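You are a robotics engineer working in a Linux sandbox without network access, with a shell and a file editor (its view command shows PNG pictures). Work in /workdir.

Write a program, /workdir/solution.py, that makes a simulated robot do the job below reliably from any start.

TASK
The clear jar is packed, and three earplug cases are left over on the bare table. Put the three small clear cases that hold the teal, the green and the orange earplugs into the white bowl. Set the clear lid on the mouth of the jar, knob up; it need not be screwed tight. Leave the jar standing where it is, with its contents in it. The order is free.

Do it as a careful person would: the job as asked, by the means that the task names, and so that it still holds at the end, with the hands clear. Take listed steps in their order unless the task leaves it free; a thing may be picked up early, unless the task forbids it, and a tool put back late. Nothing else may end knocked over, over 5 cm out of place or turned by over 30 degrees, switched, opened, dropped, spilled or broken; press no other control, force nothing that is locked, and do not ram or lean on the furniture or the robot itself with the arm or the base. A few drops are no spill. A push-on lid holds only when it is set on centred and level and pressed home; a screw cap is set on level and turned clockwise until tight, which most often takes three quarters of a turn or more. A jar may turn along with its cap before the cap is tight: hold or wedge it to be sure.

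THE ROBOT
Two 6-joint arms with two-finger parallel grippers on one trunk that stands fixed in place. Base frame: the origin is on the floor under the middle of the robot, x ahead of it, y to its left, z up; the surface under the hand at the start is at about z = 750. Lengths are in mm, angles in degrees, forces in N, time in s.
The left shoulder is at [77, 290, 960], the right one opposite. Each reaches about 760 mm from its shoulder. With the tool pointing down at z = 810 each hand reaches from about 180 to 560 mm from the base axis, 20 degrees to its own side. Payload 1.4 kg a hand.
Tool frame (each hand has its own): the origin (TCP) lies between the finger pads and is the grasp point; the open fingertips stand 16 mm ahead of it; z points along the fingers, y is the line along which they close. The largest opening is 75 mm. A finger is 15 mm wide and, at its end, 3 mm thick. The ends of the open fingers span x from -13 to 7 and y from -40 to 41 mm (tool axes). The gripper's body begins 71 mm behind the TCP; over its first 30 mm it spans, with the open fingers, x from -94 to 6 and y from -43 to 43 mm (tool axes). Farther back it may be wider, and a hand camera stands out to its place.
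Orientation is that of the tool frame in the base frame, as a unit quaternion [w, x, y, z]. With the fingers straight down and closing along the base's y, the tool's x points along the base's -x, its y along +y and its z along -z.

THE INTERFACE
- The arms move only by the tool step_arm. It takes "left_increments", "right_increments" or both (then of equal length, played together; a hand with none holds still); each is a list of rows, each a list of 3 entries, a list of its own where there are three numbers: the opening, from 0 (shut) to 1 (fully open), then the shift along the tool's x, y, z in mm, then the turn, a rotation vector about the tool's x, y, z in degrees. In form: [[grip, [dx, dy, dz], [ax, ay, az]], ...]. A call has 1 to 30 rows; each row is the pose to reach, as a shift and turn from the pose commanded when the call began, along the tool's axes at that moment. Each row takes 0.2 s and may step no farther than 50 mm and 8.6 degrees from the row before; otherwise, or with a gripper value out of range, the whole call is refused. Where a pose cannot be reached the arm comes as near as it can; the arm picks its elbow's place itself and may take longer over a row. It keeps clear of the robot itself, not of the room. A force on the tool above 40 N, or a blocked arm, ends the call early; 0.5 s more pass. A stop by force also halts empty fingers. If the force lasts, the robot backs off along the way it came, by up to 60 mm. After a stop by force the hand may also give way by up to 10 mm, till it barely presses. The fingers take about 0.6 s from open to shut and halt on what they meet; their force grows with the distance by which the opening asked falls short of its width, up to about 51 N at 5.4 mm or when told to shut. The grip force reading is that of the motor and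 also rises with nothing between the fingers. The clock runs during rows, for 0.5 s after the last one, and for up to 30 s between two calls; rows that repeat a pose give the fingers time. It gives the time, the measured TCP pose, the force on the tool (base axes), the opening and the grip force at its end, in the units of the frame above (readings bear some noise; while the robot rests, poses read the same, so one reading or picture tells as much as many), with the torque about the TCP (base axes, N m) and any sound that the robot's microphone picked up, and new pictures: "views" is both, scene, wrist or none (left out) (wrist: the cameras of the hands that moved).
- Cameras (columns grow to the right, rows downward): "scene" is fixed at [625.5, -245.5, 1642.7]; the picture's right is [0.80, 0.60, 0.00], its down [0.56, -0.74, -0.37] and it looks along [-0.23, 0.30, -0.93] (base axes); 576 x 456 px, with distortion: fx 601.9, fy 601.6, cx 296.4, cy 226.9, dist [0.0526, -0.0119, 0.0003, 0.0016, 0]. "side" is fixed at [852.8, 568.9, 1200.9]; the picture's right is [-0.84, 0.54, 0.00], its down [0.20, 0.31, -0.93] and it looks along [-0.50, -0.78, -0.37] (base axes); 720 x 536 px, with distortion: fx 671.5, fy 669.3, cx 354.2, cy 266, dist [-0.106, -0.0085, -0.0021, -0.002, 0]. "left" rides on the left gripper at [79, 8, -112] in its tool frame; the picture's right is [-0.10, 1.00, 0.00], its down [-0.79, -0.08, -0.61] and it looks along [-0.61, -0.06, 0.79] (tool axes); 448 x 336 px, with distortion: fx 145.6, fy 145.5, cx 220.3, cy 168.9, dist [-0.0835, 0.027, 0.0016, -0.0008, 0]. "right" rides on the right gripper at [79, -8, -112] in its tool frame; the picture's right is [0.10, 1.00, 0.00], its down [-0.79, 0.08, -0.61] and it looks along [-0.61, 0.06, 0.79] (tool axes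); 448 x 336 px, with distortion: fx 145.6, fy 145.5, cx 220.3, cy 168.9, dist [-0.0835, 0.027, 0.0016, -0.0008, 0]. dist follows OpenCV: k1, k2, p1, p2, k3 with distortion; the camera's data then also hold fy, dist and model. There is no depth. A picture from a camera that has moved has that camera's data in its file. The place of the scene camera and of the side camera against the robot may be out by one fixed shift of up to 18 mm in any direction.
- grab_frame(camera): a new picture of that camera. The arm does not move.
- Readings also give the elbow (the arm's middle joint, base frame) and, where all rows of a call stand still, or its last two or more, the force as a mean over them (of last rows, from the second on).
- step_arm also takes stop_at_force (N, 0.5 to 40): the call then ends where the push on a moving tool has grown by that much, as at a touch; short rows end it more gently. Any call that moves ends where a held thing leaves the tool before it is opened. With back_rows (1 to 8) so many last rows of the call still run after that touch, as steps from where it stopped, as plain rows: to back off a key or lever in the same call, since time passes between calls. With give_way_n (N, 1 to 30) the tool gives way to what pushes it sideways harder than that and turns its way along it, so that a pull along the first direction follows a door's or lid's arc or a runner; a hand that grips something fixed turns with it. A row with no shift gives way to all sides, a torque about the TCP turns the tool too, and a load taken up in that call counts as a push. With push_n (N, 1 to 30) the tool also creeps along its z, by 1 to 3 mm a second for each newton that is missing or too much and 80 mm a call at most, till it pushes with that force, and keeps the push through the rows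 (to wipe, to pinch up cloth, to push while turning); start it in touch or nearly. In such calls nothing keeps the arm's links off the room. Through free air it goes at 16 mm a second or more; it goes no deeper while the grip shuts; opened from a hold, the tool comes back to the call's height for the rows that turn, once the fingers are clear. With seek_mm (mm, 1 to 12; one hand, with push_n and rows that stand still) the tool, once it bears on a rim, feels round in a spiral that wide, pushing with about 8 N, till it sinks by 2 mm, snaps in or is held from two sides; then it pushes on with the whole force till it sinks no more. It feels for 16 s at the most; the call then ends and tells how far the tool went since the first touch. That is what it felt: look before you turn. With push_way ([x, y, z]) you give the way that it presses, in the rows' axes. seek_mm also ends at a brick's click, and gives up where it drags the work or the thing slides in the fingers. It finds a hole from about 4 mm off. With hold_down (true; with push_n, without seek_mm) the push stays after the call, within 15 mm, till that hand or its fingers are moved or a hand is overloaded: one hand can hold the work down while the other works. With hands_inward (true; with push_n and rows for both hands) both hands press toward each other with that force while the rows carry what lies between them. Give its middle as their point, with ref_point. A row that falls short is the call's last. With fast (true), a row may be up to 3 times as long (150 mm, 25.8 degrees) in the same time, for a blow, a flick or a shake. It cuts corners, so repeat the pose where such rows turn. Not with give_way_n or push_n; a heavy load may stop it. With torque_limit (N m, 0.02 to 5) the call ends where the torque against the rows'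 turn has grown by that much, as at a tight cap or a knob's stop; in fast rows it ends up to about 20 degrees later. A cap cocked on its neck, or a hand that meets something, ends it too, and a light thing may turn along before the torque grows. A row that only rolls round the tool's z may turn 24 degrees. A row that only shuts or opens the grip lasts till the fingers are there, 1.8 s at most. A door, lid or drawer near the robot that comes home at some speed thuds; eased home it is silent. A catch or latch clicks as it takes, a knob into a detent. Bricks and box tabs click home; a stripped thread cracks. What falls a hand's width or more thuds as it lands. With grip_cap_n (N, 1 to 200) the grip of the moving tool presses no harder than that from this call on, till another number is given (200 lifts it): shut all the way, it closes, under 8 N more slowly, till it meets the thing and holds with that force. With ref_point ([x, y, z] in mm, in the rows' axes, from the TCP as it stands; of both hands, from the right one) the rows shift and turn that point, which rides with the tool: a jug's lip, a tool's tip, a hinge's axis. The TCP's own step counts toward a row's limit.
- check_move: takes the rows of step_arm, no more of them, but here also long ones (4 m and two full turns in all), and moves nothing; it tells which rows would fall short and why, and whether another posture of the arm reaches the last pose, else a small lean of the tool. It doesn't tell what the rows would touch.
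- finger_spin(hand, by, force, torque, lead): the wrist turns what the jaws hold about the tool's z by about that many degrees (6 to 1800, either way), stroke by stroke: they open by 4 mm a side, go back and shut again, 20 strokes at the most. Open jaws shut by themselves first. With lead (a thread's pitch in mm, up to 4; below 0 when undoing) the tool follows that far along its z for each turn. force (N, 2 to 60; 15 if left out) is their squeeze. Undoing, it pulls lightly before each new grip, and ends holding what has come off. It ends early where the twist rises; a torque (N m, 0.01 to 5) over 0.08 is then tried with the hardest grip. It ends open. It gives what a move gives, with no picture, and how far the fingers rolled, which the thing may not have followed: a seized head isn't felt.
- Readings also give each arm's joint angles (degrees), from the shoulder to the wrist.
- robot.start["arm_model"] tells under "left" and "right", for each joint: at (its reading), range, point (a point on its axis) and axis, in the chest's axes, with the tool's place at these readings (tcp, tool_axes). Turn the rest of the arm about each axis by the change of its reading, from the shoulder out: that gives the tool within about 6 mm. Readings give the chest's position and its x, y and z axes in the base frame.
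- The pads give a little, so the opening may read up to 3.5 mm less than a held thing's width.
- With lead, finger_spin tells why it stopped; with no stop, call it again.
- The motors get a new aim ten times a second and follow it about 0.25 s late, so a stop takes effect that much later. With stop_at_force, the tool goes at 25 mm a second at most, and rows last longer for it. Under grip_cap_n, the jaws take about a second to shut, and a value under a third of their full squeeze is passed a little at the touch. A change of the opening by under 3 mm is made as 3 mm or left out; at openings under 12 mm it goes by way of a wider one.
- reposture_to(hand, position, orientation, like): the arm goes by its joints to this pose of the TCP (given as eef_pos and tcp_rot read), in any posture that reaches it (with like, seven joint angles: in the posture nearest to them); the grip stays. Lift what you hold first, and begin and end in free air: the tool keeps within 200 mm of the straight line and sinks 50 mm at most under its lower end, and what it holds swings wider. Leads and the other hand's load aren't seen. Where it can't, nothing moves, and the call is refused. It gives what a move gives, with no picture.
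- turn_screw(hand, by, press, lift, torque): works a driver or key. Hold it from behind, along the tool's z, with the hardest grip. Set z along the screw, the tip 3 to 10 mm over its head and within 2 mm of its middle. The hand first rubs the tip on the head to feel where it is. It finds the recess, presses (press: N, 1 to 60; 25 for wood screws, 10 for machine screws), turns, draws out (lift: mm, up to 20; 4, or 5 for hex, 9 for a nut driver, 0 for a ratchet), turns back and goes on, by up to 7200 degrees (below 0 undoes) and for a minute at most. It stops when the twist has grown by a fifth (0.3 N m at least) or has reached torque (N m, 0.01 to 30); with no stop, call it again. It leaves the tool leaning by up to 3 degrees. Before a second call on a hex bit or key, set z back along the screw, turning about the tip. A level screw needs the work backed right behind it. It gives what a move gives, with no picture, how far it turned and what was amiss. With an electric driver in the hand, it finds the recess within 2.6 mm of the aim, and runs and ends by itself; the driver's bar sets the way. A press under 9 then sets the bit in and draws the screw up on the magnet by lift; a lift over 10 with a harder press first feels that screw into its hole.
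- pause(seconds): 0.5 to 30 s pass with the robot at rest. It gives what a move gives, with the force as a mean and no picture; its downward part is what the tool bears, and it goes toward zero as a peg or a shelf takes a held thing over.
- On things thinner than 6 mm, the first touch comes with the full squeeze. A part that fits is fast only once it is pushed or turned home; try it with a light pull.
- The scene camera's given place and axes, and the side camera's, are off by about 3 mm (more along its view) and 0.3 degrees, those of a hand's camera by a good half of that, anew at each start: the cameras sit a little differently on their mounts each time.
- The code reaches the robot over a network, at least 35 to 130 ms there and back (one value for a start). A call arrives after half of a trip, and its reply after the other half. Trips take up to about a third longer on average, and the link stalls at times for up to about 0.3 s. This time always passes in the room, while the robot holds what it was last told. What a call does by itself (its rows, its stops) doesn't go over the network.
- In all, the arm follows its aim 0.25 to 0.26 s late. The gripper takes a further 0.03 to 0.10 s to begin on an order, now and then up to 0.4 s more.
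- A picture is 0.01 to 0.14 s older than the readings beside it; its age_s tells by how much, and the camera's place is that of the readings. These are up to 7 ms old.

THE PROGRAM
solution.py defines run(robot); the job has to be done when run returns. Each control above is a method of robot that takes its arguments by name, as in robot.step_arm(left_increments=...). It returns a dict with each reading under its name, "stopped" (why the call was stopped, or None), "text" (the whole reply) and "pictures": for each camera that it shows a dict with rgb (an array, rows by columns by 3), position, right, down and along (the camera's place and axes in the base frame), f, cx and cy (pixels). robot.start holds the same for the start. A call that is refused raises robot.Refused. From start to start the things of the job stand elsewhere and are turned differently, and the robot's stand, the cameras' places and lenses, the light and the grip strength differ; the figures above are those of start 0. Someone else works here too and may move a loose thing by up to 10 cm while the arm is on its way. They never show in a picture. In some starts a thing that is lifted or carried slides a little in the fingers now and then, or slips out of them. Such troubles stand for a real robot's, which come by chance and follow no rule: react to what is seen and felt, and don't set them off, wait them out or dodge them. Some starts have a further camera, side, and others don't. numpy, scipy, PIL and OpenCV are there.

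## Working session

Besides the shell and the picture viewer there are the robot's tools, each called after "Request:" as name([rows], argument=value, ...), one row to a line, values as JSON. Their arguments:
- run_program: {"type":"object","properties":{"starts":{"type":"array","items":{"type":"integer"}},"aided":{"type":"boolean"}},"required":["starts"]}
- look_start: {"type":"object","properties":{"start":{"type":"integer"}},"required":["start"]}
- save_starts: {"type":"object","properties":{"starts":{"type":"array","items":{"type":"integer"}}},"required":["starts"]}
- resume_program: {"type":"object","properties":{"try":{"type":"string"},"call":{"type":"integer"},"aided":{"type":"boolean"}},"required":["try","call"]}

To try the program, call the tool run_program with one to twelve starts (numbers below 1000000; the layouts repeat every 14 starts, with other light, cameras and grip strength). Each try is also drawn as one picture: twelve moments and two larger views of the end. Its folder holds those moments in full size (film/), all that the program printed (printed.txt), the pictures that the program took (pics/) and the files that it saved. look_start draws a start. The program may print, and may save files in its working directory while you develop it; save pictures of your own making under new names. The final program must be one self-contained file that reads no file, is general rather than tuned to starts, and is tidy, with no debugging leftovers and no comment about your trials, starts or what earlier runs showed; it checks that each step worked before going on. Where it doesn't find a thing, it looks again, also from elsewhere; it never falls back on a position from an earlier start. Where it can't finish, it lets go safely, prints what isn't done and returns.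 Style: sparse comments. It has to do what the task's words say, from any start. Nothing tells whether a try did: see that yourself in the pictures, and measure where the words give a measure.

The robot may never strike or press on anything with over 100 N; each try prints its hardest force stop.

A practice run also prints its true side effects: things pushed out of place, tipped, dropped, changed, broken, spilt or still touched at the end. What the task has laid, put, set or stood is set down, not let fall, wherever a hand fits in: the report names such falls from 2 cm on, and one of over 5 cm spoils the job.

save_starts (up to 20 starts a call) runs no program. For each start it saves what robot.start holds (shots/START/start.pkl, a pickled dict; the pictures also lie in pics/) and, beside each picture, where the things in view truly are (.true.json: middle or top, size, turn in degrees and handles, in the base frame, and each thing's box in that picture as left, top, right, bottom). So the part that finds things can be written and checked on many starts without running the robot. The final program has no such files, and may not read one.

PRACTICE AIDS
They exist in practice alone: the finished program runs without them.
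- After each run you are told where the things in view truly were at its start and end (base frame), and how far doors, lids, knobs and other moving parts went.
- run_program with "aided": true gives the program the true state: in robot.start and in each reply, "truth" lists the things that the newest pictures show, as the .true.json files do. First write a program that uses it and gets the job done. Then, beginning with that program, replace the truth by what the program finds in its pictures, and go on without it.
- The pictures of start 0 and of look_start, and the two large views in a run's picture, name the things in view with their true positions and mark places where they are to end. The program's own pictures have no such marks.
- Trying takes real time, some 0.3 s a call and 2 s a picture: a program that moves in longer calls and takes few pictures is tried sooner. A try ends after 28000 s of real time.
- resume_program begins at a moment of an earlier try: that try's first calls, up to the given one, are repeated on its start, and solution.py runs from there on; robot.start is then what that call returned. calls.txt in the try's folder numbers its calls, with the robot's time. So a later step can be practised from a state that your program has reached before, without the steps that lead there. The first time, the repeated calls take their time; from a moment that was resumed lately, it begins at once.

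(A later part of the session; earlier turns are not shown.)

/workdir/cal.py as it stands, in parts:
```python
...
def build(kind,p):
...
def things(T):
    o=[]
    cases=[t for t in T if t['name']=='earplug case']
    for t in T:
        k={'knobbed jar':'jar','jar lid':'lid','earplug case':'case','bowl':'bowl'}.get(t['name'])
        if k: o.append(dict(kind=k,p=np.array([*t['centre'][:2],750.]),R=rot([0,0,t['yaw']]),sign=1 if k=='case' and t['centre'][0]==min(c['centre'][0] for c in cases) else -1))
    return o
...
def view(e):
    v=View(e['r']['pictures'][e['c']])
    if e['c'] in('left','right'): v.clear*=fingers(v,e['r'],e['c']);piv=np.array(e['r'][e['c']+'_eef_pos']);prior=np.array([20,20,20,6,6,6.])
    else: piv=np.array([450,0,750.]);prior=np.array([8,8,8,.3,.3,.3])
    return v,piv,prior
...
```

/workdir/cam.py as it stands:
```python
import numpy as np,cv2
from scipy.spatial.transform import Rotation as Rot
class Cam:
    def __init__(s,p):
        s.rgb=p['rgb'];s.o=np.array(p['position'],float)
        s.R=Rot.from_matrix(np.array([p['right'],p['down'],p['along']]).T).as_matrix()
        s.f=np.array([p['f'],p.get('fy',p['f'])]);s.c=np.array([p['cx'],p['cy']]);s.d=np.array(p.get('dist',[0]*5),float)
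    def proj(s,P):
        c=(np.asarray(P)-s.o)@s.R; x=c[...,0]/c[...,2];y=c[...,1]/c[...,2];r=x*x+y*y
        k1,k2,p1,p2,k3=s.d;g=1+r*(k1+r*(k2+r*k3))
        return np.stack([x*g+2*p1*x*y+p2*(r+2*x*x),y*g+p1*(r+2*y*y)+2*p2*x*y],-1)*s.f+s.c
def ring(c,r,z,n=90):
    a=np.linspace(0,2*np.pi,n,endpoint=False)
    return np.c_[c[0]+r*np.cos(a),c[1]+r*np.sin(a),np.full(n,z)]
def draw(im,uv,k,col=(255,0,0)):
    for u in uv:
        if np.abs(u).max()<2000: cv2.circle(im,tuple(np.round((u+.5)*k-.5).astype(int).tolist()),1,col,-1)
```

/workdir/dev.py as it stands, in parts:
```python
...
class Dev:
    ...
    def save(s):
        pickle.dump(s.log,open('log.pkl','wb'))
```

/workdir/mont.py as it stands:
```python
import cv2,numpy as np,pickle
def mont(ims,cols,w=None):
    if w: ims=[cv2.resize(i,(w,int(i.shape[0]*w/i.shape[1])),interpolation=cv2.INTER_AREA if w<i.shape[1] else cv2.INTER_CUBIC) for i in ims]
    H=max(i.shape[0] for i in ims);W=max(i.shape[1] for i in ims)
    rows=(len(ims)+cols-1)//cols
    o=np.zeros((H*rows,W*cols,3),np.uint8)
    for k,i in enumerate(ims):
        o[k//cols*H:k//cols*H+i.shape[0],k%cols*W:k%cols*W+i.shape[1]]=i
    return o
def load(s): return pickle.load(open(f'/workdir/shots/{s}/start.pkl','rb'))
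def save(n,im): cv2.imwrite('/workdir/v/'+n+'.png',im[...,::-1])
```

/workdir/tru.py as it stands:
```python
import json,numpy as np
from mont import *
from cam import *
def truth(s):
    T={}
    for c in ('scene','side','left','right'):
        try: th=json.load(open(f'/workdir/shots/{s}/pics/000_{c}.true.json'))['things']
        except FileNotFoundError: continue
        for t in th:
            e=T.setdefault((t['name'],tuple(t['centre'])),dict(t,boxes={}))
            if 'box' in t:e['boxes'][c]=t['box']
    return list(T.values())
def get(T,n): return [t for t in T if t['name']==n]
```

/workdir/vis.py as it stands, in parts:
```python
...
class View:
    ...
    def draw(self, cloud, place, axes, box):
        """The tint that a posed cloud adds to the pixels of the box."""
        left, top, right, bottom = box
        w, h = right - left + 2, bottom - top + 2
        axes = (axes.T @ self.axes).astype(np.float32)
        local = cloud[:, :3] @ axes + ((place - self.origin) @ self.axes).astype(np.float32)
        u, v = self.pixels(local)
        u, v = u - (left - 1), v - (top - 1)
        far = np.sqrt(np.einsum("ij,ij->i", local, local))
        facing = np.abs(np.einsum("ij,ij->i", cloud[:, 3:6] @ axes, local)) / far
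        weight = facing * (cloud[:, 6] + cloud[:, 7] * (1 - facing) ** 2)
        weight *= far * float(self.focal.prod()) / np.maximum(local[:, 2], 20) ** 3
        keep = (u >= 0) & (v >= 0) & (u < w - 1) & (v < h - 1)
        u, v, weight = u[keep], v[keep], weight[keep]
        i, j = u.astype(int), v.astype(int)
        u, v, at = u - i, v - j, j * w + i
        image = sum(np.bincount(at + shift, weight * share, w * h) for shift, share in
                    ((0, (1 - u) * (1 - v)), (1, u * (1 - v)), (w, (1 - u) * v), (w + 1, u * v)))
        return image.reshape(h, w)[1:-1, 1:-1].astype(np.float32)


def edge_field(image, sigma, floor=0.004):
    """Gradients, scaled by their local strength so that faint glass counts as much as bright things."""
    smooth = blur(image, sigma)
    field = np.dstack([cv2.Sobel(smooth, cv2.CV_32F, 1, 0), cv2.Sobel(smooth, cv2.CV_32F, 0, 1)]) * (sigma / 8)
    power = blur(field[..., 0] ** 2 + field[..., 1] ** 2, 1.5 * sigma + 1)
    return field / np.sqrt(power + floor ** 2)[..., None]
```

View /workdir/start0/pics/000_scene.png

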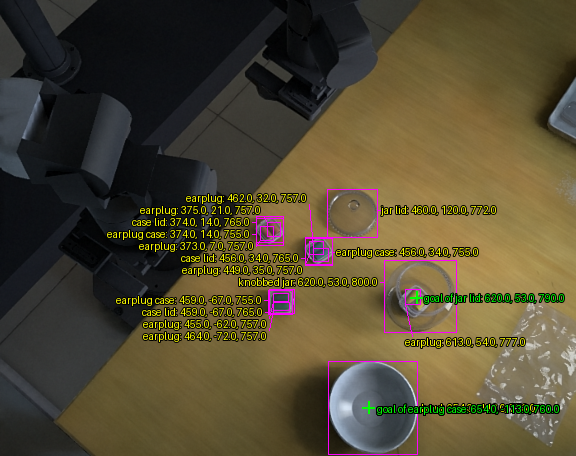

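```bash
cd /workdir; python -c "
from tru import *
for t in truth(0): print(t)
for s in range(14):
    T=truth(s)
    print(s,[ (t['name'][:6],[round(x) for x in t['centre'][:2]],round(t['yaw'])) for t in T if t['name'] in('earplug case','jar lid','knobbed jar','bowl')])
d=load(0); print(d.keys()); print(d['arm_model']); print({k:v for k,v in d['pictures']['scene'].items() if k!='rgb'})
"; ls runs runs/003_start0; cat runs/003_start0/calls.txt | head -20
```

```text
{'name': 'earplug case', 'centre': [456.0, 34.0, 755.0], 'size': [35.0, 35.0, 10.0], 'yaw': -19.0, 'tilt': 0, 'foot_top_z': [750.0, 760.0], 'box': [305, 238, 332, 265], 'boxes': {'scene': [305, 238, 332, 265], 'side': [372, 398, 407, 424]}}
{'name': 'bowl', 'centre': [654.0, -113.0, 773.0], 'size': [120.0, 117.0, 46.0], 'yaw': 10.0, 'tilt': 0, 'foot_top_z': [750.0, 796.0], 'box': [328, 361, 417, 454], 'boxes': {'scene': [328, 361, 417, 454], 'side': [128, 351, 232, 421], 'right': [201, 200, 236, 225]}}
{'name': 'earplug case', 'centre': [459.0, -67.0, 755.0], 'size': [35.0, 35.0, 10.0], 'yaw': 125.0, 'tilt': 0, 'foot_top_z': [750.0, 760.0], 'box': [268, 290, 292, 314], 'boxes': {'scene': [268, 290, 292, 314], 'side': [325, 364, 358, 386]}}
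{'name': 'earplug case', 'centre': [374.0, 14.0, 755.0], 'size': [35.0, 35.0, 10.0], 'yaw': -106.0, 'tilt': 0, 'foot_top_z': [750.0, 760.0], 'box': [256, 218, 283, 245], 'boxes': {'scene': [256, 218, 283, 245], 'side': [416, 372, 449, 395]}}
{'name': 'jar lid', 'centre': [460.0, 120.0, 772.0], 'size': [79.0, 79.0, 44.0], 'yaw': 180.0, 'tilt': 0, 'foot_top_z': [750.0, 794.0], 'box': [327, 189, 377, 237], 'boxes': {'scene': [327, 189, 377, 237], 'side': [394, 419, 471, 478], 'left': [205, 151, 233, 177], 'right': [290, 165, 317, 188]}}
{'name': 'knobbed jar', 'centre': [620.0, 53.0, 800.0], 'size': [99.0, 99.0, 100.0], 'yaw': -12.0, 'tilt': 0, 'foot_top_z': [750.0, 850.0], 'box': [384, 260, 456, 332], 'boxes': {'scene': [384, 260, 456, 332], 'side': [218, 374, 318, 497], 'left': [189, 195, 220, 234]}}
{'name': 'case lid', 'centre': [374.0, 14.0, 765.0], 'handles': [[356.0, 19.0, 762.0]], 'moves': 'turns', 'axis': [0.27, 0.96, 0.0], 'pivot': [391.0, 9.0, 760.0], 'now': -0.0, 'shut_open': [0.0, 170.0], 'box': [256, 216, 283, 242], 'boxes': {'scene': [256, 216, 283, 242], 'side': [416, 368, 450, 389], 'left': [167, 134, 182, 148], 'right': [274, 140, 292, 154]}}
{'name': 'earplug', 'centre': [375.0, 21.0, 757.0], 'size': [24.0, 11.0, 11.0], 'yaw': 167.0, 'tilt': 1, 'foot_top_z': [752.0, 763.0], 'box': [267, 222, 280, 236], 'boxes': {'scene': [267, 222, 280, 236], 'side': [425, 380, 444, 391], 'left': [175, 135, 180, 145], 'right': [281, 143, 289, 152]}}
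{'name': 'earplug', 'centre': [373.0, 7.0, 757.0], 'size': [24.0, 11.0, 11.0], 'yaw': -13.0, 'tilt': 1, 'foot_top_z': [752.0, 763.0], 'box': [260, 226, 273, 240], 'boxes': {'scene': [260, 226, 273, 240], 'side': [421, 373, 440, 385], 'left': [169, 134, 175, 144], 'right': [277, 142, 285, 150]}}
{'name': 'case lid', 'centre': [456.0, 34.0, 765.0], 'handles': [[450.0, 16.0, 762.0]], 'moves': 'turns', 'axis': [-0.94, 0.33, 0.0], 'pivot': [462.0, 51.0, 760.0], 'now': -0.0, 'shut_open': [0.0, 170.0], 'box': [305, 237, 332, 264], 'boxes': {'scene': [305, 237, 332, 264], 'side': [372, 395, 407, 418]}}
{'name': 'earplug', 'centre': [449.0, 35.0, 757.0], 'size': [24.0, 11.0, 11.0], 'yaw': -106.0, 'tilt': 1, 'foot_top_z': [752.0, 763.0], 'box': [309, 241, 323, 254], 'boxes': {'scene': [309, 241, 323, 254], 'side': [388, 402, 402, 418]}}
{'name': 'case lid', 'centre': [459.0, -67.0, 765.0], 'handles': [[474.0, -57.0, 762.0]], 'moves': 'turns', 'axis': [0.57, -0.82, 0.0], 'pivot': [444.0, -77.0, 760.0], 'now': -0.0, 'shut_open': [0.0, 170.0], 'box': [269, 289, 294, 313], 'boxes': {'scene': [269, 289, 294, 313], 'side': [325, 360, 358, 380]}}
{'name': 'earplug', 'centre': [462.0, 32.0, 757.0], 'size': [24.0, 11.0, 11.0], 'yaw': 74.0, 'tilt': 1, 'foot_top_z': [752.0, 763.0], 'box': [313, 248, 328, 261], 'boxes': {'scene': [313, 248, 328, 261], 'side': [376, 402, 390, 419]}}
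{'name': 'earplug', 'centre': [455.0, -62.0, 757.0], 'size': [24.0, 11.0, 11.0], 'yaw': -142.0, 'tilt': 1, 'foot_top_z': [752.0, 763.0], 'box': [273, 293, 288, 301], 'boxes': {'scene': [273, 293, 288, 301], 'side': [339, 368, 352, 383], 'left': [154, 165, 162, 173]}}
{'name': 'earplug', 'centre': [464.0, -72.0, 757.0], 'size': [24.0, 11.0, 11.0], 'yaw': 38.0, 'tilt': 1, 'foot_top_z': [752.0, 763.0], 'box': [273, 302, 289, 310], 'boxes': {'scene': [273, 302, 289, 310], 'side': [330, 365, 344, 380], 'left': [151, 168, 159, 175]}}
{'name': 'earplug', 'centre': [613.0, 54.0, 777.0], 'corners': [[614.0, 41.0, 776.0], [619.0, 63.0, 777.0], [608.0, 64.0, 777.0], [608.0, 42.0, 777.0]], 'top_z': 783.0, 'box': [405, 289, 420, 304], 'boxes': {'scene': [405, 289, 420, 304], 'side': [269, 441, 285, 460]}}
0 [('earplu', [456, 34], -19), ('bowl', [654, -113], 10), ('earplu', [459, -67], 125), ('earplu', [374, 14], -106), ('jar li', [460, 120], 180), ('knobbe', [620, 53], -12)]
1 [('earplu', [420, -72], 170), ('bowl', [535, -209], -59), ('earplu', [345, -104], 170), ('earplu', [307, -48], 98), ('jar li', [410, 70], 180), ('knobbe', [578, 25], -77)]
2 [('earplu', [433, 63], -107), ('bowl', [699, -96], 78), ('earplu', [456, -27], 80), ('earplu', [324, 80], -1), ('jar li', [460, 170], 180), ('knobbe', [618, 105], 28)]
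3 [('earplu', [446, 13], -128), ('bowl', [554, -122], -27), ('earplu', [389, -81], 13), ('earplu', [313, -22], 153), ('jar li', [410, 120], 180), ('knobbe', [542, 69], 6)]
4 [('earplu', [403, -27], -34), ('bowl', [615, -267], -14), ('earplu', [406, -158], 98), ('earplu', [308, -67], 17), ('jar li', [410, 70], 180), ('knobbe', [566, 63], -35)]
5 [('earplu', [360, -28], 21), ('bowl', [510, -187], -110), ('earplu', [318, -110], -134), ('earplu', [250, -30], 104), ('jar li', [360, 70], 180), ('knobbe', [529, 30], 60)]
6 [('earplu', [433, 13], -150), ('bowl', [532, -135], 150), ('earplu', [404, -58], 108), ('earplu', [303, 4], 160), ('jar li', [410, 120], 180), ('knobbe', [566, 39], -97)]
7 [('earplu', [442, 2], 45), ('bowl', [646, -168], -160), ('earplu', [403, -56], 78), ('earplu', [293, 16], 117), ('jar li', [410, 120], 180), ('knobbe', [578, 85], -178)]
8 [('earplu', [447, 79], 120), ('bowl', [553, -31], -178), ('earplu', [435, -33], -115), ('earplu', [318, 46], 163), ('jar li', [410, 170], 180), ('knobbe', [579, 150], 95)]
9 [('earplu', [349, 77], -4), ('bowl', [532, -106], 118), ('earplu', [323, -14], -165), ('earplu', [263, 45], 3), ('jar li', [360, 170], 180), ('knobbe', [527, 145], -87)]
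10 [('earplu', [382, 102], 88), ('bowl', [603, -133], 93), ('earplu', [409, -27], 141), ('earplu', [333, 45], -153), ('jar li', [460, 170], 180), ('knobbe', [612, 197], -121)]
11 [('earplu', [451, -26], -133), ('bowl', [669, -140], -169), ('earplu', [419, -114], -142), ('earplu', [294, 19], -118), ('jar li', [410, 70], 180), ('knobbe', [578, 96], 173)]
12 [('earplu', [450, 27], 138), ('bowl', [570, -201], -112), ('earplu', [410, -60], -85), ('earplu', [324, 5], 90), ('jar li', [410, 120], 180), ('knobbe', [575, 81], -102)]
13 [('earplu', [376, -31], -89), ('bowl', [578, -225], 60), ('earplu', [386, -115], 18), ('earplu', [292, -20], -158), ('jar li', [410, 70], 180), ('knobbe', [585, 65], 162)]
dict_keys(['stopped', 'text', 'clock', 'left_eef_pos', 'left_tcp_rot', 'left_wrist_force', 'left_ft_torque', 'left_opening', 'left_grip_force', 'left_joint angles', 'left_elbow', 'right_eef_pos', 'right_tcp_rot', 'right_wrist_force', 'right_ft_torque', 'right_opening', 'right_grip_force', 'right_joint angles', 'right_elbow', 'chest position', 'chest axes', 'pictures', 'arm_model'])
{'left': {'at': [30.2, 13.87, 0.0, 87.04, 78.43, 89.44, 30.0], 'range': [[-148.0, 173.0], [-88.0, 118.0], [0.0, 0.0], [2.0, 175.0], [-88.0, 88.0], [2.0, 178.0], [-118.0, 118.0]], 'point': [[60.0, 300.0, -40.9], [77.3, 289.9, 0.0], [77.3, 289.9, 0.0], [132.0, 258.1, 256.3], [349.7, 131.4, 268.8], [384.6, 111.1, 195.3], [350.6, 130.5, 159.6]], 'axis': [[0.0, 0.0, -1.0], [0.503, 0.8643, 0.0], [0.0, 0.0, 0.0], [0.503, 0.8643, 0.0], [0.503, 0.8643, 0.0], [0.8642, -0.5029, 0.0115], [-0.005, 0.0142, 0.9999]], 'slides': [False, False, False, False, False, False, False], 'tcp': [307.3, 128.8, 28.3], 'tool_axes': [[-1.0, 0.0035, -0.0051], [0.0036, 0.9999, -0.0141], [0.005, -0.0142, -0.9999]]}, 'right': {'at': [27.18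, 8.72, 0.0, 93.47, 77.53, 89.53, 27.11], 'range': [[-148.0, 173.0], [-88.0, 118.0], [0.0, 0.0], [2.0, 175.0], [-88.0, 88.0], [2.0, 178.0], [-118.0, 118.0]], 'point': [[60.0, -300.0, -40.9], [77.8, -290.8, 0.0], [77.8, -290.8, 0.0], [113.4, -272.6, 260.9], [337.7, -157.4, 267.9], [373.2, -139.2, 194.1], [338.0, -156.9, 158.6]], 'axis': [[0.0, 0.0, 1.0], [-0.4568, 0.8896, 0.0], [0.0, 0.0, 0.0], [-0.4568, 0.8896, 0.0], [-0.4568, 0.8896, 0.0], [-0.8896, -0.4568, -0.0049], [0.0006, 0.0096, -1.0]], 'slides': [False, False, False, False, False, False, False], 'tcp': [294.1, -155.7, 27.5], 'tool_axes': [[-1.0, -0.0014, -0.0006], [-0.0014, 1.0, 0.0096], [0.0006, 0.0096, -1.0]]}}
{'position': array([ 625.5, -245.5, 1642.7]), 'right': array([0.7964, 0.6047, 0.    ]), 'down': array([ 0.5607, -0.7385, -0.3744]), 'along': array([-0.2264,  0.2982, -0.9273]), 'f': 601.9, 'cx': 296.4, 'cy': 226.9, 'fy': 601.6, 'dist': array([ 0.0526, -0.0119,  0.0003,  0.0016,  0.    ]), 'model': 'radial', 'age_s': 0.107}
runs:
002_start0
003_start0
003_start10
003_start2
003_start3
003_start5
003_start8
004_start2

runs/003_start0:
calls.txt
film
film.png
out.txt
pics
pics.pkl
printed.txt
solution.py
1 1.9 s step_arm
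2 3.8 s step_arm
3 3.9 s grab_frame
4 7.1 s step_arm
5 8.8 s step_arm
6 8.8 s grab_frame
7 10.2 s step_arm
8 11.3 s step_arm
9 12.5 s step_arm
10 13.7 s step_arm
11 13.7 s grab_frame
12 15.5 s step_arm
13 17.4 s step_arm
14 19.1 s step_arm
15 19.1 s grab_frame
16 20.5 s step_arm
17 21.6 s step_arm
18 22.8 s step_arm
19 23.9 s step_arm
20 24.0 s grab_frame
```

```bash
cd /workdir; mkdir -p src old; cat > col.py <<'E'
from vis import *
from tru import *
np.set_printoptions(precision=2,suppress=True,linewidth=200)
ims=[]
for s in range(20):
    d=load(s);T=truth(s);v=View(d['pictures']['scene'])
    out=[]
    row=[]
    for c in sorted(get(T,'earplug case'),key=lambda t:t['centre'][0])+get(T,'knobbed jar'):
        b=c['boxes'].get('scene')
        if not b: row.append(np.zeros((96,96,3),np.uint8));continue
        u,w=(b[0]+b[2])//2,(b[1]+b[3])//2;h=20 if c['name'][0]=='e' else 45
        row.append(cv2.resize(cv2.getRectSubPix(v.rgb,(2*h,2*h),(u,w)),(96,96),interpolation=cv2.INTER_CUBIC))
    ims.append(np.hstack(row))
save('a',mont(ims,3))
E
python col.py
```

```text
(no output)
```

View /workdir/v/a.png

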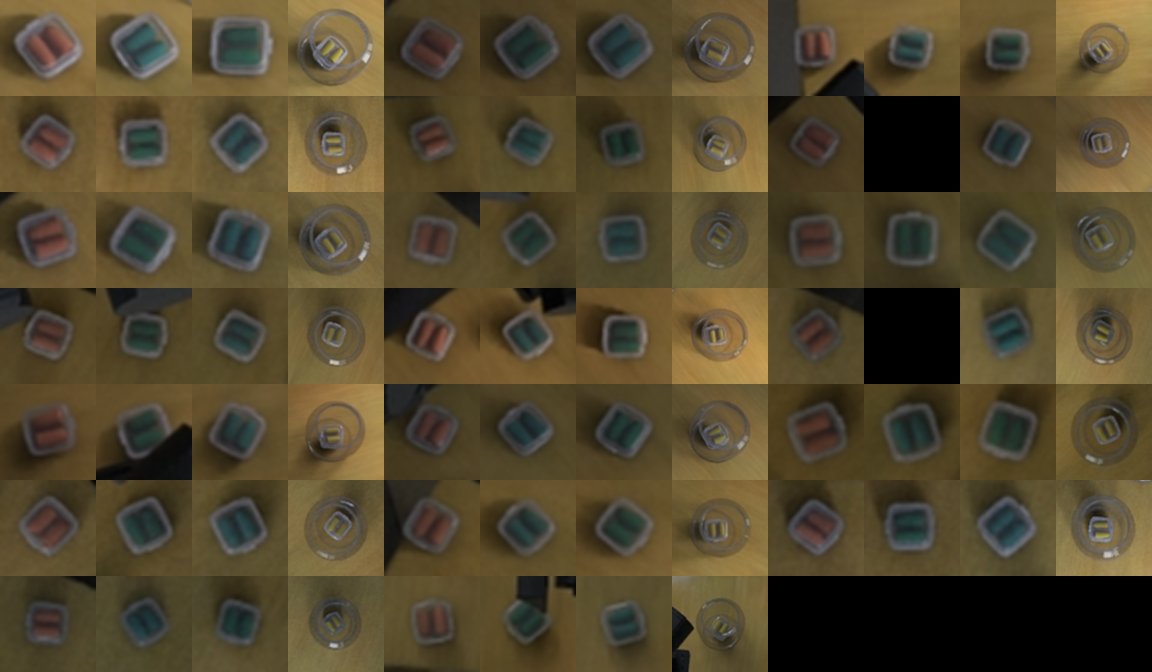

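```bash
cd /workdir; cat > src/a_head.py <<'E'
"""Puts the three loose earplug cases into the bowl and sets the lid on the jar."""
import itertools

import cv2
import numpy as np
from scipy.spatial.transform import Rotation

TABLE = 750.0
UP = np.array([0.0, 0.0, 1.0])


class Trouble(Exception):
    """A step did not work out and has to be begun again."""


def rot(degrees):
    return Rotation.from_rotvec(np.radians(degrees)).as_matrix()


def turn(matrix):
    return np.degrees(Rotation.from_matrix(matrix).as_rotvec())


def norm(vector):
    return float(np.linalg.norm(vector))


def apart(a, b):
    return norm(a[:2] - b[:2])


def heading(vector):
    return np.degrees(np.arctan2(vector[1], vector[0]))


def way(azimuth):
    return rot(azimuth * UP)[:, 0]


def pose(place, axes=np.eye(3)):
    return np.vstack([np.c_[axes, place], [0, 0, 0, 1]])


def carry(frame, points):
    return np.asarray(points) @ frame[:3, :3].T + frame[:3, 3]


def nudged(frame, change):
    """The pose shifted and turned about its own origin, in base axes."""
    return pose(frame[:3, 3] + change[:3], rot(change[3:]) @ frame[:3, :3])


def gap(goal, frame):
    return np.r_[goal[:3, 3] - frame[:3, 3], turn(goal[:3, :3] @ frame[:3, :3].T)]


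def raised(frame, height):
    return pose(height * UP) @ frame


def cylinder(radius, *heights):
    return np.array([radius * way(a) + z * UP for a in range(0, 360, 20) for z in heights])


E
cat > src/b_vision.py <<'E'
# Shapes

def surface(profile, wall, limb=0.0, power=2.0, step=1.1):
    """Rows of point, normal and two tint weights, for a profile of (radius, height) swept round z."""
    rows = []
    for (r0, z0), (r1, z1) in zip(profile, profile[1:]):
        length = np.hypot(r1 - r0, z1 - z0)
        rings = int(np.ceil(length / step))
        for t in (np.arange(rings) + 0.5) / rings:
            r = r0 + t * (r1 - r0)
            count = int(7 * r / step) + 4
            angle = (np.arange(count) + 0.618 * len(rows)) * 2 * np.pi / count
            ring = np.c_[np.cos(angle), np.sin(angle)]
            ring /= (np.abs(ring) ** power).sum(1, keepdims=True) ** (1 / power)
            out = np.sign(ring) * np.abs(ring) ** (power - 1)
            normal = np.c_[out * (z1 - z0), np.full(count, r0 - r1)] / length
            size = np.linalg.norm(normal, axis=1, keepdims=True)
            area = size * (ring ** 2).sum(1, keepdims=True) * 2 * np.pi * r / count * length / rings
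            height = np.full(count, z0 + t * (z1 - z0))
            rows.append(np.c_[r * ring, height, normal / size, area * wall, area * limb])
    return np.vstack(rows).astype(np.float32)


def hoop(r, z, size, wall):
    return surface([(r + size * np.cos(a), z + size * np.sin(a)) for a in np.arange(7) * np.pi / 3], wall, step=1.4)


def jar_shape():
    body = [(39.6, 1.5), (44.4, 12), (47.6, 42), (49, 66), (46.7, 77), (33.1, 83.4)]
    return [np.vstack([
        surface(body, 0.0096, 0.0096, step=1.6),
        surface([(32.9, 1), (39.6, 1.5)], 0.032),
        surface([(35, 83.4), (35, 100)], 0.005, 0.0096),
        hoop(36.9, 84.7, 2, 0.022),
        surface([(35.8, 89), (35.8, 98.1)], 0.027)])]


def lid_shape():
    knob = [(9.3 * np.sin(a), 33.9 - 9.3 * np.cos(a)) for a in np.linspace(0, np.pi, 9)]
    return [np.vstack([
        hoop(38.3, 1.5, 2.85, 0.015),
        surface([(40.1, 2), (38, 14.6)], 0.026, 0.01),
        surface([(38, 14.6), (35.7, 15.2), (4, 18.5)], 0.021, 0.143),
        hoop(35.7, 6.7, 1, 0.009),
        surface([(4.5, 18.5), (4.5, 28)], 0.031),
        surface(knob, 0.004, 0.033)])]


def case_shape(warmth):
    """The shell and the two plugs; the hinge runs along x."""
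    shell = surface([(0, 0), (15.3, 0), (18.5, 3), (18.5, 13.9), (14.7, 17.9), (0, 17.9)], 0.06, 0.016, 4.44, 0.8)
    plug = surface([(0, -10.6), (4.3, -10.6), (5.3, -6.6), (5.3, 6.6), (4.3, 10.6), (0, 10.6)], 0.08 * warmth, step=0.8)
    plug = plug[:, [0, 2, 1, 3, 5, 4, 6, 7]]
    return [shell, np.vstack([plug + np.float32([x, 0, 8.3, 0, 0, 0, 0, 0]) for x in (-6.7, 6.7)])]


def bowl_shape():
    return [surface([(0, 45), (60.6, 45)], 0.17, step=1.3)]


class Thing:
    def __init__(self, name, layers, radius, height):
        self.name, self.layers, self.radius, self.height = name, layers, radius, height
        self.pose = None

    @property
    def place(self):
        return self.pose[:3, 3]


# Pictures

def blur(image, sigma):
    return cv2.GaussianBlur(image, (0, 0), sigma)


def edge_field(image, sigma):
    """Gradients, scaled by their local strength so that faint glass counts as much as bright things."""
    smooth = blur(image, sigma)
    across, down = cv2.Sobel(smooth, cv2.CV_32F, 1, 0) * (sigma / 8), cv2.Sobel(smooth, cv2.CV_32F, 0, 1) * (sigma / 8)
    strength = np.sqrt(blur(across ** 2 + down ** 2, 1.5 * sigma + 1) + 0.004 ** 2)
    return np.dstack([across / strength, down / strength])


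class View:
    """A picture and its camera. Glass shows in the share of blue, earplugs in red against green."""

    def __init__(self, picture):
        self.rgb = picture["rgb"]  #D
        axes = np.array([picture["right"], picture["down"], picture["along"]]).T
        self.pose = pose(picture["position"], Rotation.from_matrix(axes).as_matrix())
        self.focal = np.array([picture["f"], picture.get("fy", picture["f"])])
        self.centre = np.array([picture["cx"], picture["cy"]])
        self.dist = np.array(picture.get("dist", [0.0] * 5), float)
        colour = picture["rgb"].astype(np.float32) + 3
        total = colour.sum(2)
        self.tints = [colour[..., 2] / total, (colour[..., 0] - colour[..., 1]) / total]
        self.clear = np.ones(total.shape, np.float32)
        self.fields = {}

    def local(self, points):
        return (np.asarray(points) - self.pose[:3, 3]) @ self.pose[:3, :3]

    def pixels(self, local):
        depth = np.maximum(local[..., 2], 1.0)
        x, y = local[..., 0] / depth, local[..., 1] / depth
        r = x * x + y * y
        k1, k2, p1, p2, k3 = self.dist.tolist()
        s = np.minimum(r, 4.0)
        gain = 1 + s * (k1 + s * (k2 + s * k3)) + 2 * (p1 * y + p2 * x)
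        (fx, fy), (cx, cy) = self.focal.tolist(), self.centre.tolist()
        return (x * gain + p2 * r) * fx + cx, (y * gain + p1 * r) * fy + cy

    def project(self, points):
        return np.stack(self.pixels(self.local(points)), -1)

    def ray(self, pixel):
        flat = (np.asarray(pixel, float) - self.centre) / self.focal
        flat = np.append(cv2.undistortPoints(flat.reshape(1, 1, 2), np.eye(3), self.dist), 1.0)
        return self.pose[:3, :3] @ flat / norm(flat)

    def on_level(self, pixel, z):
        ray = self.ray(pixel)
        return self.pose[:3, 3] + ray * (z - self.pose[2, 3]) / ray[2]

    def outline(self, points, grow=0):
        mask = np.zeros(self.clear.shape, np.uint8)
        points = points[self.local(points)[:, 2] > 5]
        if len(points) > 2:
            cv2.fillConvexPoly(mask, cv2.convexHull(self.project(points).clip(-2000, 2000).round().astype(np.int32)), 1)
        return cv2.dilate(mask, cv2.getStructuringElement(cv2.MORPH_ELLIPSE, (2 * grow + 1,) * 2))

    def hide(self, points, grow=3):
        self.clear *= 1 - self.outline(points, grow)

    def box(self, thing, frame, pad):
        """The pixels round a thing, or None if it is out of view."""
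        points = carry(frame, thing.layers[0][::23, :3])
        spots = self.project(points)
        size, middle = np.array(self.clear.shape[::-1]), spots.mean(0)
        if self.local(points)[:, 2].min() < 40 or (middle < 5).any() or (middle > size - 5).any():
            return None
        return (*np.maximum(spots.min(0) - pad, 0).astype(int), *np.minimum(spots.max(0) + pad, size).astype(int))

    def draw(self, cloud, frame, box):
        """The tint that a posed cloud adds to the pixels of the box."""
        left, top, right, bottom = map(int, box)
        w, h = right - left + 2, bottom - top + 2
        axes = (frame[:3, :3].T @ self.pose[:3, :3]).astype(np.float32)
        local = cloud[:, :3] @ axes + self.local(frame[:3, 3]).astype(np.float32)
        u, v = self.pixels(local)
        u, v = u - (left - 1), v - (top - 1)
        far = np.sqrt(np.einsum("ij,ij->i", local, local))
        facing = np.abs(np.einsum("ij,ij->i", cloud[:, 3:6] @ axes, local)) / far
        weight = facing * (cloud[:, 6] + cloud[:, 7] * (1 - facing) ** 2)
        weight *= far * float(self.focal.prod()) / np.maximum(local[:, 2], 20) ** 3
        keep = (u >= 0) & (v >= 0) & (u < w - 1) & (v < h - 1)
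        u, v, weight = u[keep], v[keep], weight[keep]
        i, j = np.floor(u), np.floor(v)
        u, v, at = u - i, v - j, (j * w + i).astype(int)
        shares = (0, (1 - u) * (1 - v)), (1, u * (1 - v)), (w, (1 - u) * v), (w + 1, u * v)
        image = sum(np.bincount(at + shift, weight * share, w * h) for shift, share in shares)
        return blur(image.reshape(h, w)[1:-1, 1:-1].astype(np.float32), 0.7)

    def expected(self, thing, frame, box, sigma):
        return np.dstack([edge_field(self.draw(cloud, frame, box), sigma) for cloud in thing.layers])

    def seen(self, thing, box, sigma, margin=0):
        if sigma not in self.fields:
            self.fields[sigma] = np.dstack([edge_field(tint, sigma) for tint in self.tints])
        field = self.fields[sigma][..., :2 * len(thing.layers)] * self.clear[..., None]
        field = np.pad(field, ((margin, margin), (margin, margin), (0, 0)))
        return field[box[1]:box[3] + 2 * margin, box[0]:box[2] + 2 * margin]

    def scores(self, thing, frame, margin, sigma):
        """How well the thing matches at each shift of up to margin pixels."""
        box = self.box(thing, frame, 3 + 2 * sigma)
        if box is None:
            return np.zeros((2 * margin + 1,) * 2, np.float32)
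        model = self.expected(thing, frame, box, sigma)
        return cv2.matchTemplate(self.seen(thing, box, sigma, margin), model, cv2.TM_CCORR) / (np.sum(model ** 2) + 1)

    def evidence(self, thing, frame, sigma):
        """The match score, and normal equations for a shift and turn of the thing."""
        nothing = 0.0, np.zeros((6, 6)), np.zeros(6)
        box = self.box(thing, frame, 4 + 3 * sigma)
        if box is None:
            return nothing
        clear = self.clear[box[1]:box[3], box[0]:box[2], None]
        model = self.expected(thing, frame, box, sigma)
        if np.sum(model ** 2 * clear) < 0.3 * np.sum(model ** 2):
            return nothing
        model, seen = (model * clear).ravel(), self.seen(thing, box, sigma).ravel()
        score = float(seen @ model / (model @ model + 1))
        if score < 0.2:
            return (score,) + nothing[1:]
        step = 0.3 * norm(self.local(frame[:3, 3])) / self.focal[0]
        slopes = np.zeros((6, model.size), np.float32)
        for k, size in enumerate([step] * 3 + [step * 57 / thing.radius] * (3 if len(thing.layers) > 1 else 2)):
            ahead, behind = (self.expected(thing, nudged(frame, np.eye(6)[k] * s), box, sigma) for s in (size, -size))
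            slopes[k] = ((ahead - behind) * clear).ravel() / (2 * size)
        weight = score / (3 * sigma ** 2)
        return score, weight * score * slopes @ slopes.T, weight * slopes @ (seen - score * model)

    def search(self, thing, cells, reach, allowed=lambda place: True):
        """The best match of an upright thing within reach of the cells, as score and pose."""
        best = 0.0, None
        for cell, yaw in itertools.product(cells, (0, 30, 60) if len(thing.layers) > 1 else (0,)):
            middle = cell + thing.height / 2 * UP
            margin = int(min(60, reach * self.focal[0] / norm(self.local(middle)))) + 1
            scores = self.scores(thing, pose(cell, rot(yaw * UP)), margin, 1.3)
            peaks = np.argwhere((scores == cv2.dilate(scores, np.ones((5, 5)))) & (scores > max(best[0], 0.2)))
            for row, column in peaks:
                place = self.on_level(self.project(middle) + (column - margin, row - margin), middle[2])
                place[2] = cell[2]
                if scores[row, column] > best[0] and apart(place, cell) < 1.5 * reach and allowed(place):
                    best = float(scores[row, column]), pose(place, rot(yaw * UP))
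        return best


def fit(views, thing, guess, spread, sigmas=(2, 2, 1.3, 1.3, 1.3)):
    """Refines a thing's pose; spread is how far it may be from the guess. Gives score and pose."""
    frame, hold = guess, np.diag(1 / np.square(spread))
    for sigma in sigmas:
        scores, matrices, vectors = zip(*(view.evidence(thing, frame, sigma) for view in views))
        frame = nudged(frame, np.linalg.solve(hold + sum(matrices), hold @ gap(guess, frame) + sum(vectors)))
    return max(scores), frame


E
cat > build.py <<'E'
import sys,re,glob
def source(final=False):
    t=''.join(open(f).read() for f in sorted(glob.glob('/workdir/src/[a-y]_*.py')))
    if final: t=''.join(l for l in t.splitlines(True) if not l.rstrip().endswith('#D'))
    return t
if __name__=='__main__':
    a=sys.argv[1:]
    t=source('final' in a)
    if 'final' not in a:
        t+='\n\n'+open('/workdir/src/z_dev.py').read()
        for f in a: t+='\n\n'+open(f).read()
    open('/workdir/solution.py','w').write(t); compile(t,'solution.py','exec')
E
cat > t1.py <<'E'
import build,time,pickle,glob
exec(build.source())
from tru import *
np.set_printoptions(precision=1,suppress=True,linewidth=200)
cv2.setNumThreads(1)
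FLAT=[9,9,.01,.01,.01,20]
for s in range(20):
    d=load(s);T=truth(s);v=View(d['pictures']['scene']);t0=time.time()
    th=[Thing('bowl',bowl_shape(),60,46),Thing('jar',jar_shape(),50,100),Thing('lid',lid_shape(),40,44),Thing('warm',case_shape(1),22,18),Thing('cool',case_shape(-1),22,18),Thing('cool',case_shape(-1),22,18)]
    cells=[np.array([x,y,750.]) for x in range(240,850,120) for y in range(-360,361,120)]
    out=[];done=[];off=None
    for t in th:
        ok=lambda p:all(apart(p,o.place)>o.radius+t.radius-12 for o in done)
        k,f=v.search(t,cells,65,ok)
        if f is None: out.append('none');continue
        c=[fit([v],t,nudged(f,np.r_[0,0,0,0,0,a]),FLAT) for a in((0,90) if len(t.layers)>1 else(0,))]
        k2,t.pose=max(c,key=lambda x:x[0]);done.append(t)
        tr=min(get(T,{'bowl':'bowl','jar':'knobbed jar','lid':'jar lid'}.get(t.name,'earplug case')),key=lambda x:apart(np.array(x['centre']),t.place))
        e=t.place[:2]-tr['centre'][:2]
        nxt=v.search(t,cells,65,lambda p:apart(p,t.place)>30 and ok(p))[0]
        out.append('%s %.2f/%.2f(%.2f) %d,%d'%(t.name[0],k,k2,nxt,*e)+(' y%d'%((heading(t.pose[:3,0])-tr['yaw']+45)%180-45) if len(c)>1 else ''))
    print(s,' | '.join(out),'%.0fs'%(time.time()-t0),flush=True)
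E
python t1.py
```

```text
0 b 0.93/0.98(0.43) 3,-5 | j 0.71/0.82(0.38) 3,-6 | l 0.99/1.01(0.35) 4,-6 | w 0.80/0.91(0.36) 4,-4 y1 | c 0.88/0.96(0.85) 4,-4 y0 | c 0.85/0.97(0.38) 4,-5 y1 23s
1 b 0.82/0.98(0.39) -2,7 | j 0.74/0.83(0.35) -1,6 | l 1.02/1.01(0.32) -1,6 | w 0.81/0.91(0.36) 0,7 y0 | c 0.94/0.98(0.51) 0,7 y1 | c 0.51/0.52(0.48) -63,169 y84 22s
2 b 0.99/1.00(0.47) 3,-6 | j 0.68/0.69(0.38) 3,-5 | l 0.64/0.65(0.42) 2,-6 | w 0.68/0.69(0.33) 3,-6 y0 | c 0.95/0.98(0.94) 3,-6 y0 | c 0.94/0.99(0.62) 3,-6 y2 23s
3 b 0.87/0.99(0.36) 6,-3 | j 0.60/0.88(0.38) 8,-5 | l 0.99/0.98(0.36) 10,-4 | w 0.83/0.89(0.31) 10,-1 y0 | c 0.96/0.98(0.95) 9,-3 y0 | c 0.95/0.99(0.52) 9,-2 y0 18s
4 b 1.00/0.99(0.34) -6,7 | j 0.73/0.79(0.39) -8,5 | l 1.02/1.02(0.35) -7,5 | w 0.86/0.87(0.29) -6,6 y2 | c 0.95/0.98(0.94) -6,5 y0 | c 0.94/0.99(0.57) -6,6 y0 20s
5 b 0.80/0.79(0.42) 3,13 | j 0.74/0.79(0.34) 3,12 | l 0.55/0.56(0.33) 3,11 | w 0.79/0.88(0.32) 5,12 y2 | c 0.98/1.00(0.97) 4,12 y2 | c 0.97/0.99(0.59) 5,13 y2 19s
6 b 0.89/0.98(0.33) -4,-6 | j 0.65/0.81(0.36) -4,-7 | l 1.01/1.00(0.30) -4,-8 | w 0.82/0.90(0.32) -3,-6 y3 | c 0.97/0.97(0.68) -3,-6 y0 | c 0.68/0.98(0.45) -3,-6 y0 20s
7 b 0.43/0.44(0.37) -278,26 | j 0.71/0.81(0.31) 6,-5 | l 0.98/0.97(0.40) 6,-6 | w 0.85/0.89(0.32) 8,-7 y1 | c 0.96/1.00(0.47) 8,-6 y1 | c 0.47/0.49(0.46) -36,-192 y83 21s
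8 b 0.96/0.99(0.44) -2,-2 | j 0.73/0.80(0.31) -2,-4 | l 0.60/0.58(0.34) -2,-4 | w 0.83/0.90(0.29) 0,-3 y0 | c 0.98/0.99(0.91) -1,-2 y1 | c 0.91/0.98(0.53) -1,-3 y1 21s
9 b 0.95/1.00(0.41) 2,8 | j 0.78/0.89(0.41) 3,8 | l 0.92/0.93(0.30) 3,9 | w 0.81/0.81(0.31) 3,10 y1 | c 0.98/0.99(0.81) 3,9 y2 | c 0.81/0.85(0.51) 3,10 y-2 21s
10 b 0.99/0.99(0.42) -4,2 | j 0.68/0.73(0.30) -4,2 | l 0.95/0.98(0.36) -4,1 | w 0.72/0.74(0.30) -3,1 y3 | c 0.92/0.98(0.88) -3,1 y2 | c 0.88/0.93(0.58) -3,1 y0 24s
11 b 0.98/1.00(0.41) -3,-1 | j 0.63/0.70(0.31) -2,-2 | l 0.78/0.94(0.36) -2,-3 | w 0.86/0.87(0.34) -1,-2 y0 | c 0.97/0.99(0.95) -1,-1 y1 | c 0.95/0.98(0.50) -2,-2 y2 24s
12 b 0.97/1.00(0.41) -3,0 | j 0.72/0.74(0.37) -2,-1 | l 0.97/0.98(0.37) -1,-1 | w 0.84/0.88(0.32) 0,0 y-1 | c 0.90/0.98(0.72) -1,0 y0 | c 0.72/0.81(0.59) -2,1 y3 24s
13 b 0.93/0.99(0.43) 0,5 | j 0.77/0.80(0.39) 0,4 | l 1.01/1.03(0.29) 1,4 | w 0.80/0.80(0.32) 2,6 y1 | c 0.95/0.99(0.93) 1,5 y1 | c 0.93/0.97(0.59) 1,5 y0 23s
14 b 0.99/0.98(0.36) -1,0 | j 0.82/0.88(0.28) 0,-1 | l 0.93/0.95(0.29) 0,-3 | w 0.83/0.91(0.30) 2,-2 y0 | c 0.90/0.99(0.90) 1,-1 y0 | c 0.90/0.99(0.42) 1,-2 y1 25s
15 b 0.73/0.99(0.39) 8,8 | j 0.83/0.86(0.28) 8,6 | l 0.38/0.36(0.34) -157,-250 | w 0.82/0.90(0.37) 10,7 y0 | c 0.96/0.98(0.53) 10,7 y0 | c 0.53/0.53(0.50) -15,-49 y8 19s
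16 b 0.97/1.00(0.44) -5,4 | j 0.72/0.74(0.38) -4,3 | l 0.95/0.97(0.34) -4,2 | w 0.80/0.82(0.33) -2,3 y1 | c 0.90/0.99(0.77) -3,4 y2 | c 0.77/0.98(0.56) -3,3 y0 23s
17 b 0.82/0.98(0.40) 0,11 | j 0.54/0.85(0.34) 0,9 | l 0.97/1.01(0.27) 0,10 | w 0.86/0.89(0.31) 0,11 y0 | c 0.96/0.99(0.95) 0,11 y1 | c 0.95/0.99(0.51) 0,11 y2 18s
18 b 1.00/1.00(0.41) -1,1 | j 0.77/0.85(0.40) -1,0 | l 0.98/0.99(0.32) -1,0 | w 0.79/0.88(0.32) 0,0 y3 | c 0.94/0.99(0.93) 0,0 y1 | c 0.93/0.99(0.48) 0,1 y0 22s
19 b 0.56/0.56(0.49) -3,4 | j 0.68/0.72(0.29) -4,2 | l 0.70/0.70(0.41) -3,1 | w 0.77/0.88(0.30) -2,2 y1 | c 0.96/0.97(0.82) -3,2 y2 | c 0.82/0.85(0.64) -2,3 y1 21s
```

```bash
cd /workdir; python -c "
from mont import *
save('a',mont([load(s)['pictures']['scene']['rgb'] for s in (7,15,19,1,5,8)],3,480))
for s in range(20): print(s,load(s)['pictures']['scene']['position'],load(s)['pictures']['side']['position'],load(s)['chest position'])
"
```

```text
0 [ 625.5 -245.5 1642.7] [ 852.8  568.9 1200.9] [-0.1, -0.1, 960.0]
1 [ 557.6 -233.  1681.3] [ 720.9  887.2 1373. ] [-0.1, -0.1, 959.9]
2 [ 396.2 -161.2 2087.3] [ -66.3  631.9 1155.7] [-0.1, 0.1, 959.9]
3 [ 5.9670e+02 -1.0000e-01  1.6518e+03] [ 299.   721.1 1058.6] [-0.1, 0.0, 959.8]
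4 [ 812.2 -114.  1998.8] [ 756.5  534.5 1221.3] [0.1, 0.2, 959.9]
5 [ 433.2  -96.2 2072. ] [ 878.1  417.8 1146.1] [-0.1, -0.1, 960.0]
6 [ 567.7 -146.1 1649.4] [1024.5   41.4 1243.1] [-0.0, -0.1, 960.0]
7 [ 489.6   -2.3 1737.9] [  -8.8  650.1 1065.4] [0.0, -0.2, 960.0]
8 [ 484.2   39.7 1690.4] [  86.3  761.7 1063.5] [0.0, 0.2, 960.1]
9 [ 521.5   47.  1679.7] [1002.6 -258.8 1146.1] [-0.1, -0.2, 959.9]
10 [ 490.8   12.6 1752.9] [1026.   486.3 1170.7] [-0.0, -0.1, 960.1]
11 [ 507.4  -23.1 1743.9] [ 469.7  746.9 1162.3] [0.1, 0.1, 959.8]
12 [ 364.4 -119.  1721.5] [1064.9 -355.7 1108.3] [0.1, -0.2, 960.0]
13 [ 653.7 -211.9 1683. ] [1028.7  273.5 1197.3] [0.2, 0.1, 959.9]
14 [ 535.5   66.6 1695.7] [ 549.5  687.8 1230.6] [0.0, -0.0, 959.9]
15 [ 470.6    9.1 1707.3] [ 132.2  620.2 1185.5] [-0.0, 0.1, 960.1]
16 [ 506.5  -61.5 1743.3] [ 728.5  734.1 1175.7] [-0.2, -0.0, 959.9]
17 [ 639.9   14.  1634.6] [ 107.1  680.2 1072.3] [-0.1, 0.0, 960.0]
18 [ 616.5  -27.2 2057.4] [ 878.2  455.6 1196.1] [-0.0, -0.1, 959.9]
19 [ 130.6  -28.1 2063.7] [ 119.2  683.5 1068. ] [0.1, -0.0, 960.1]
```

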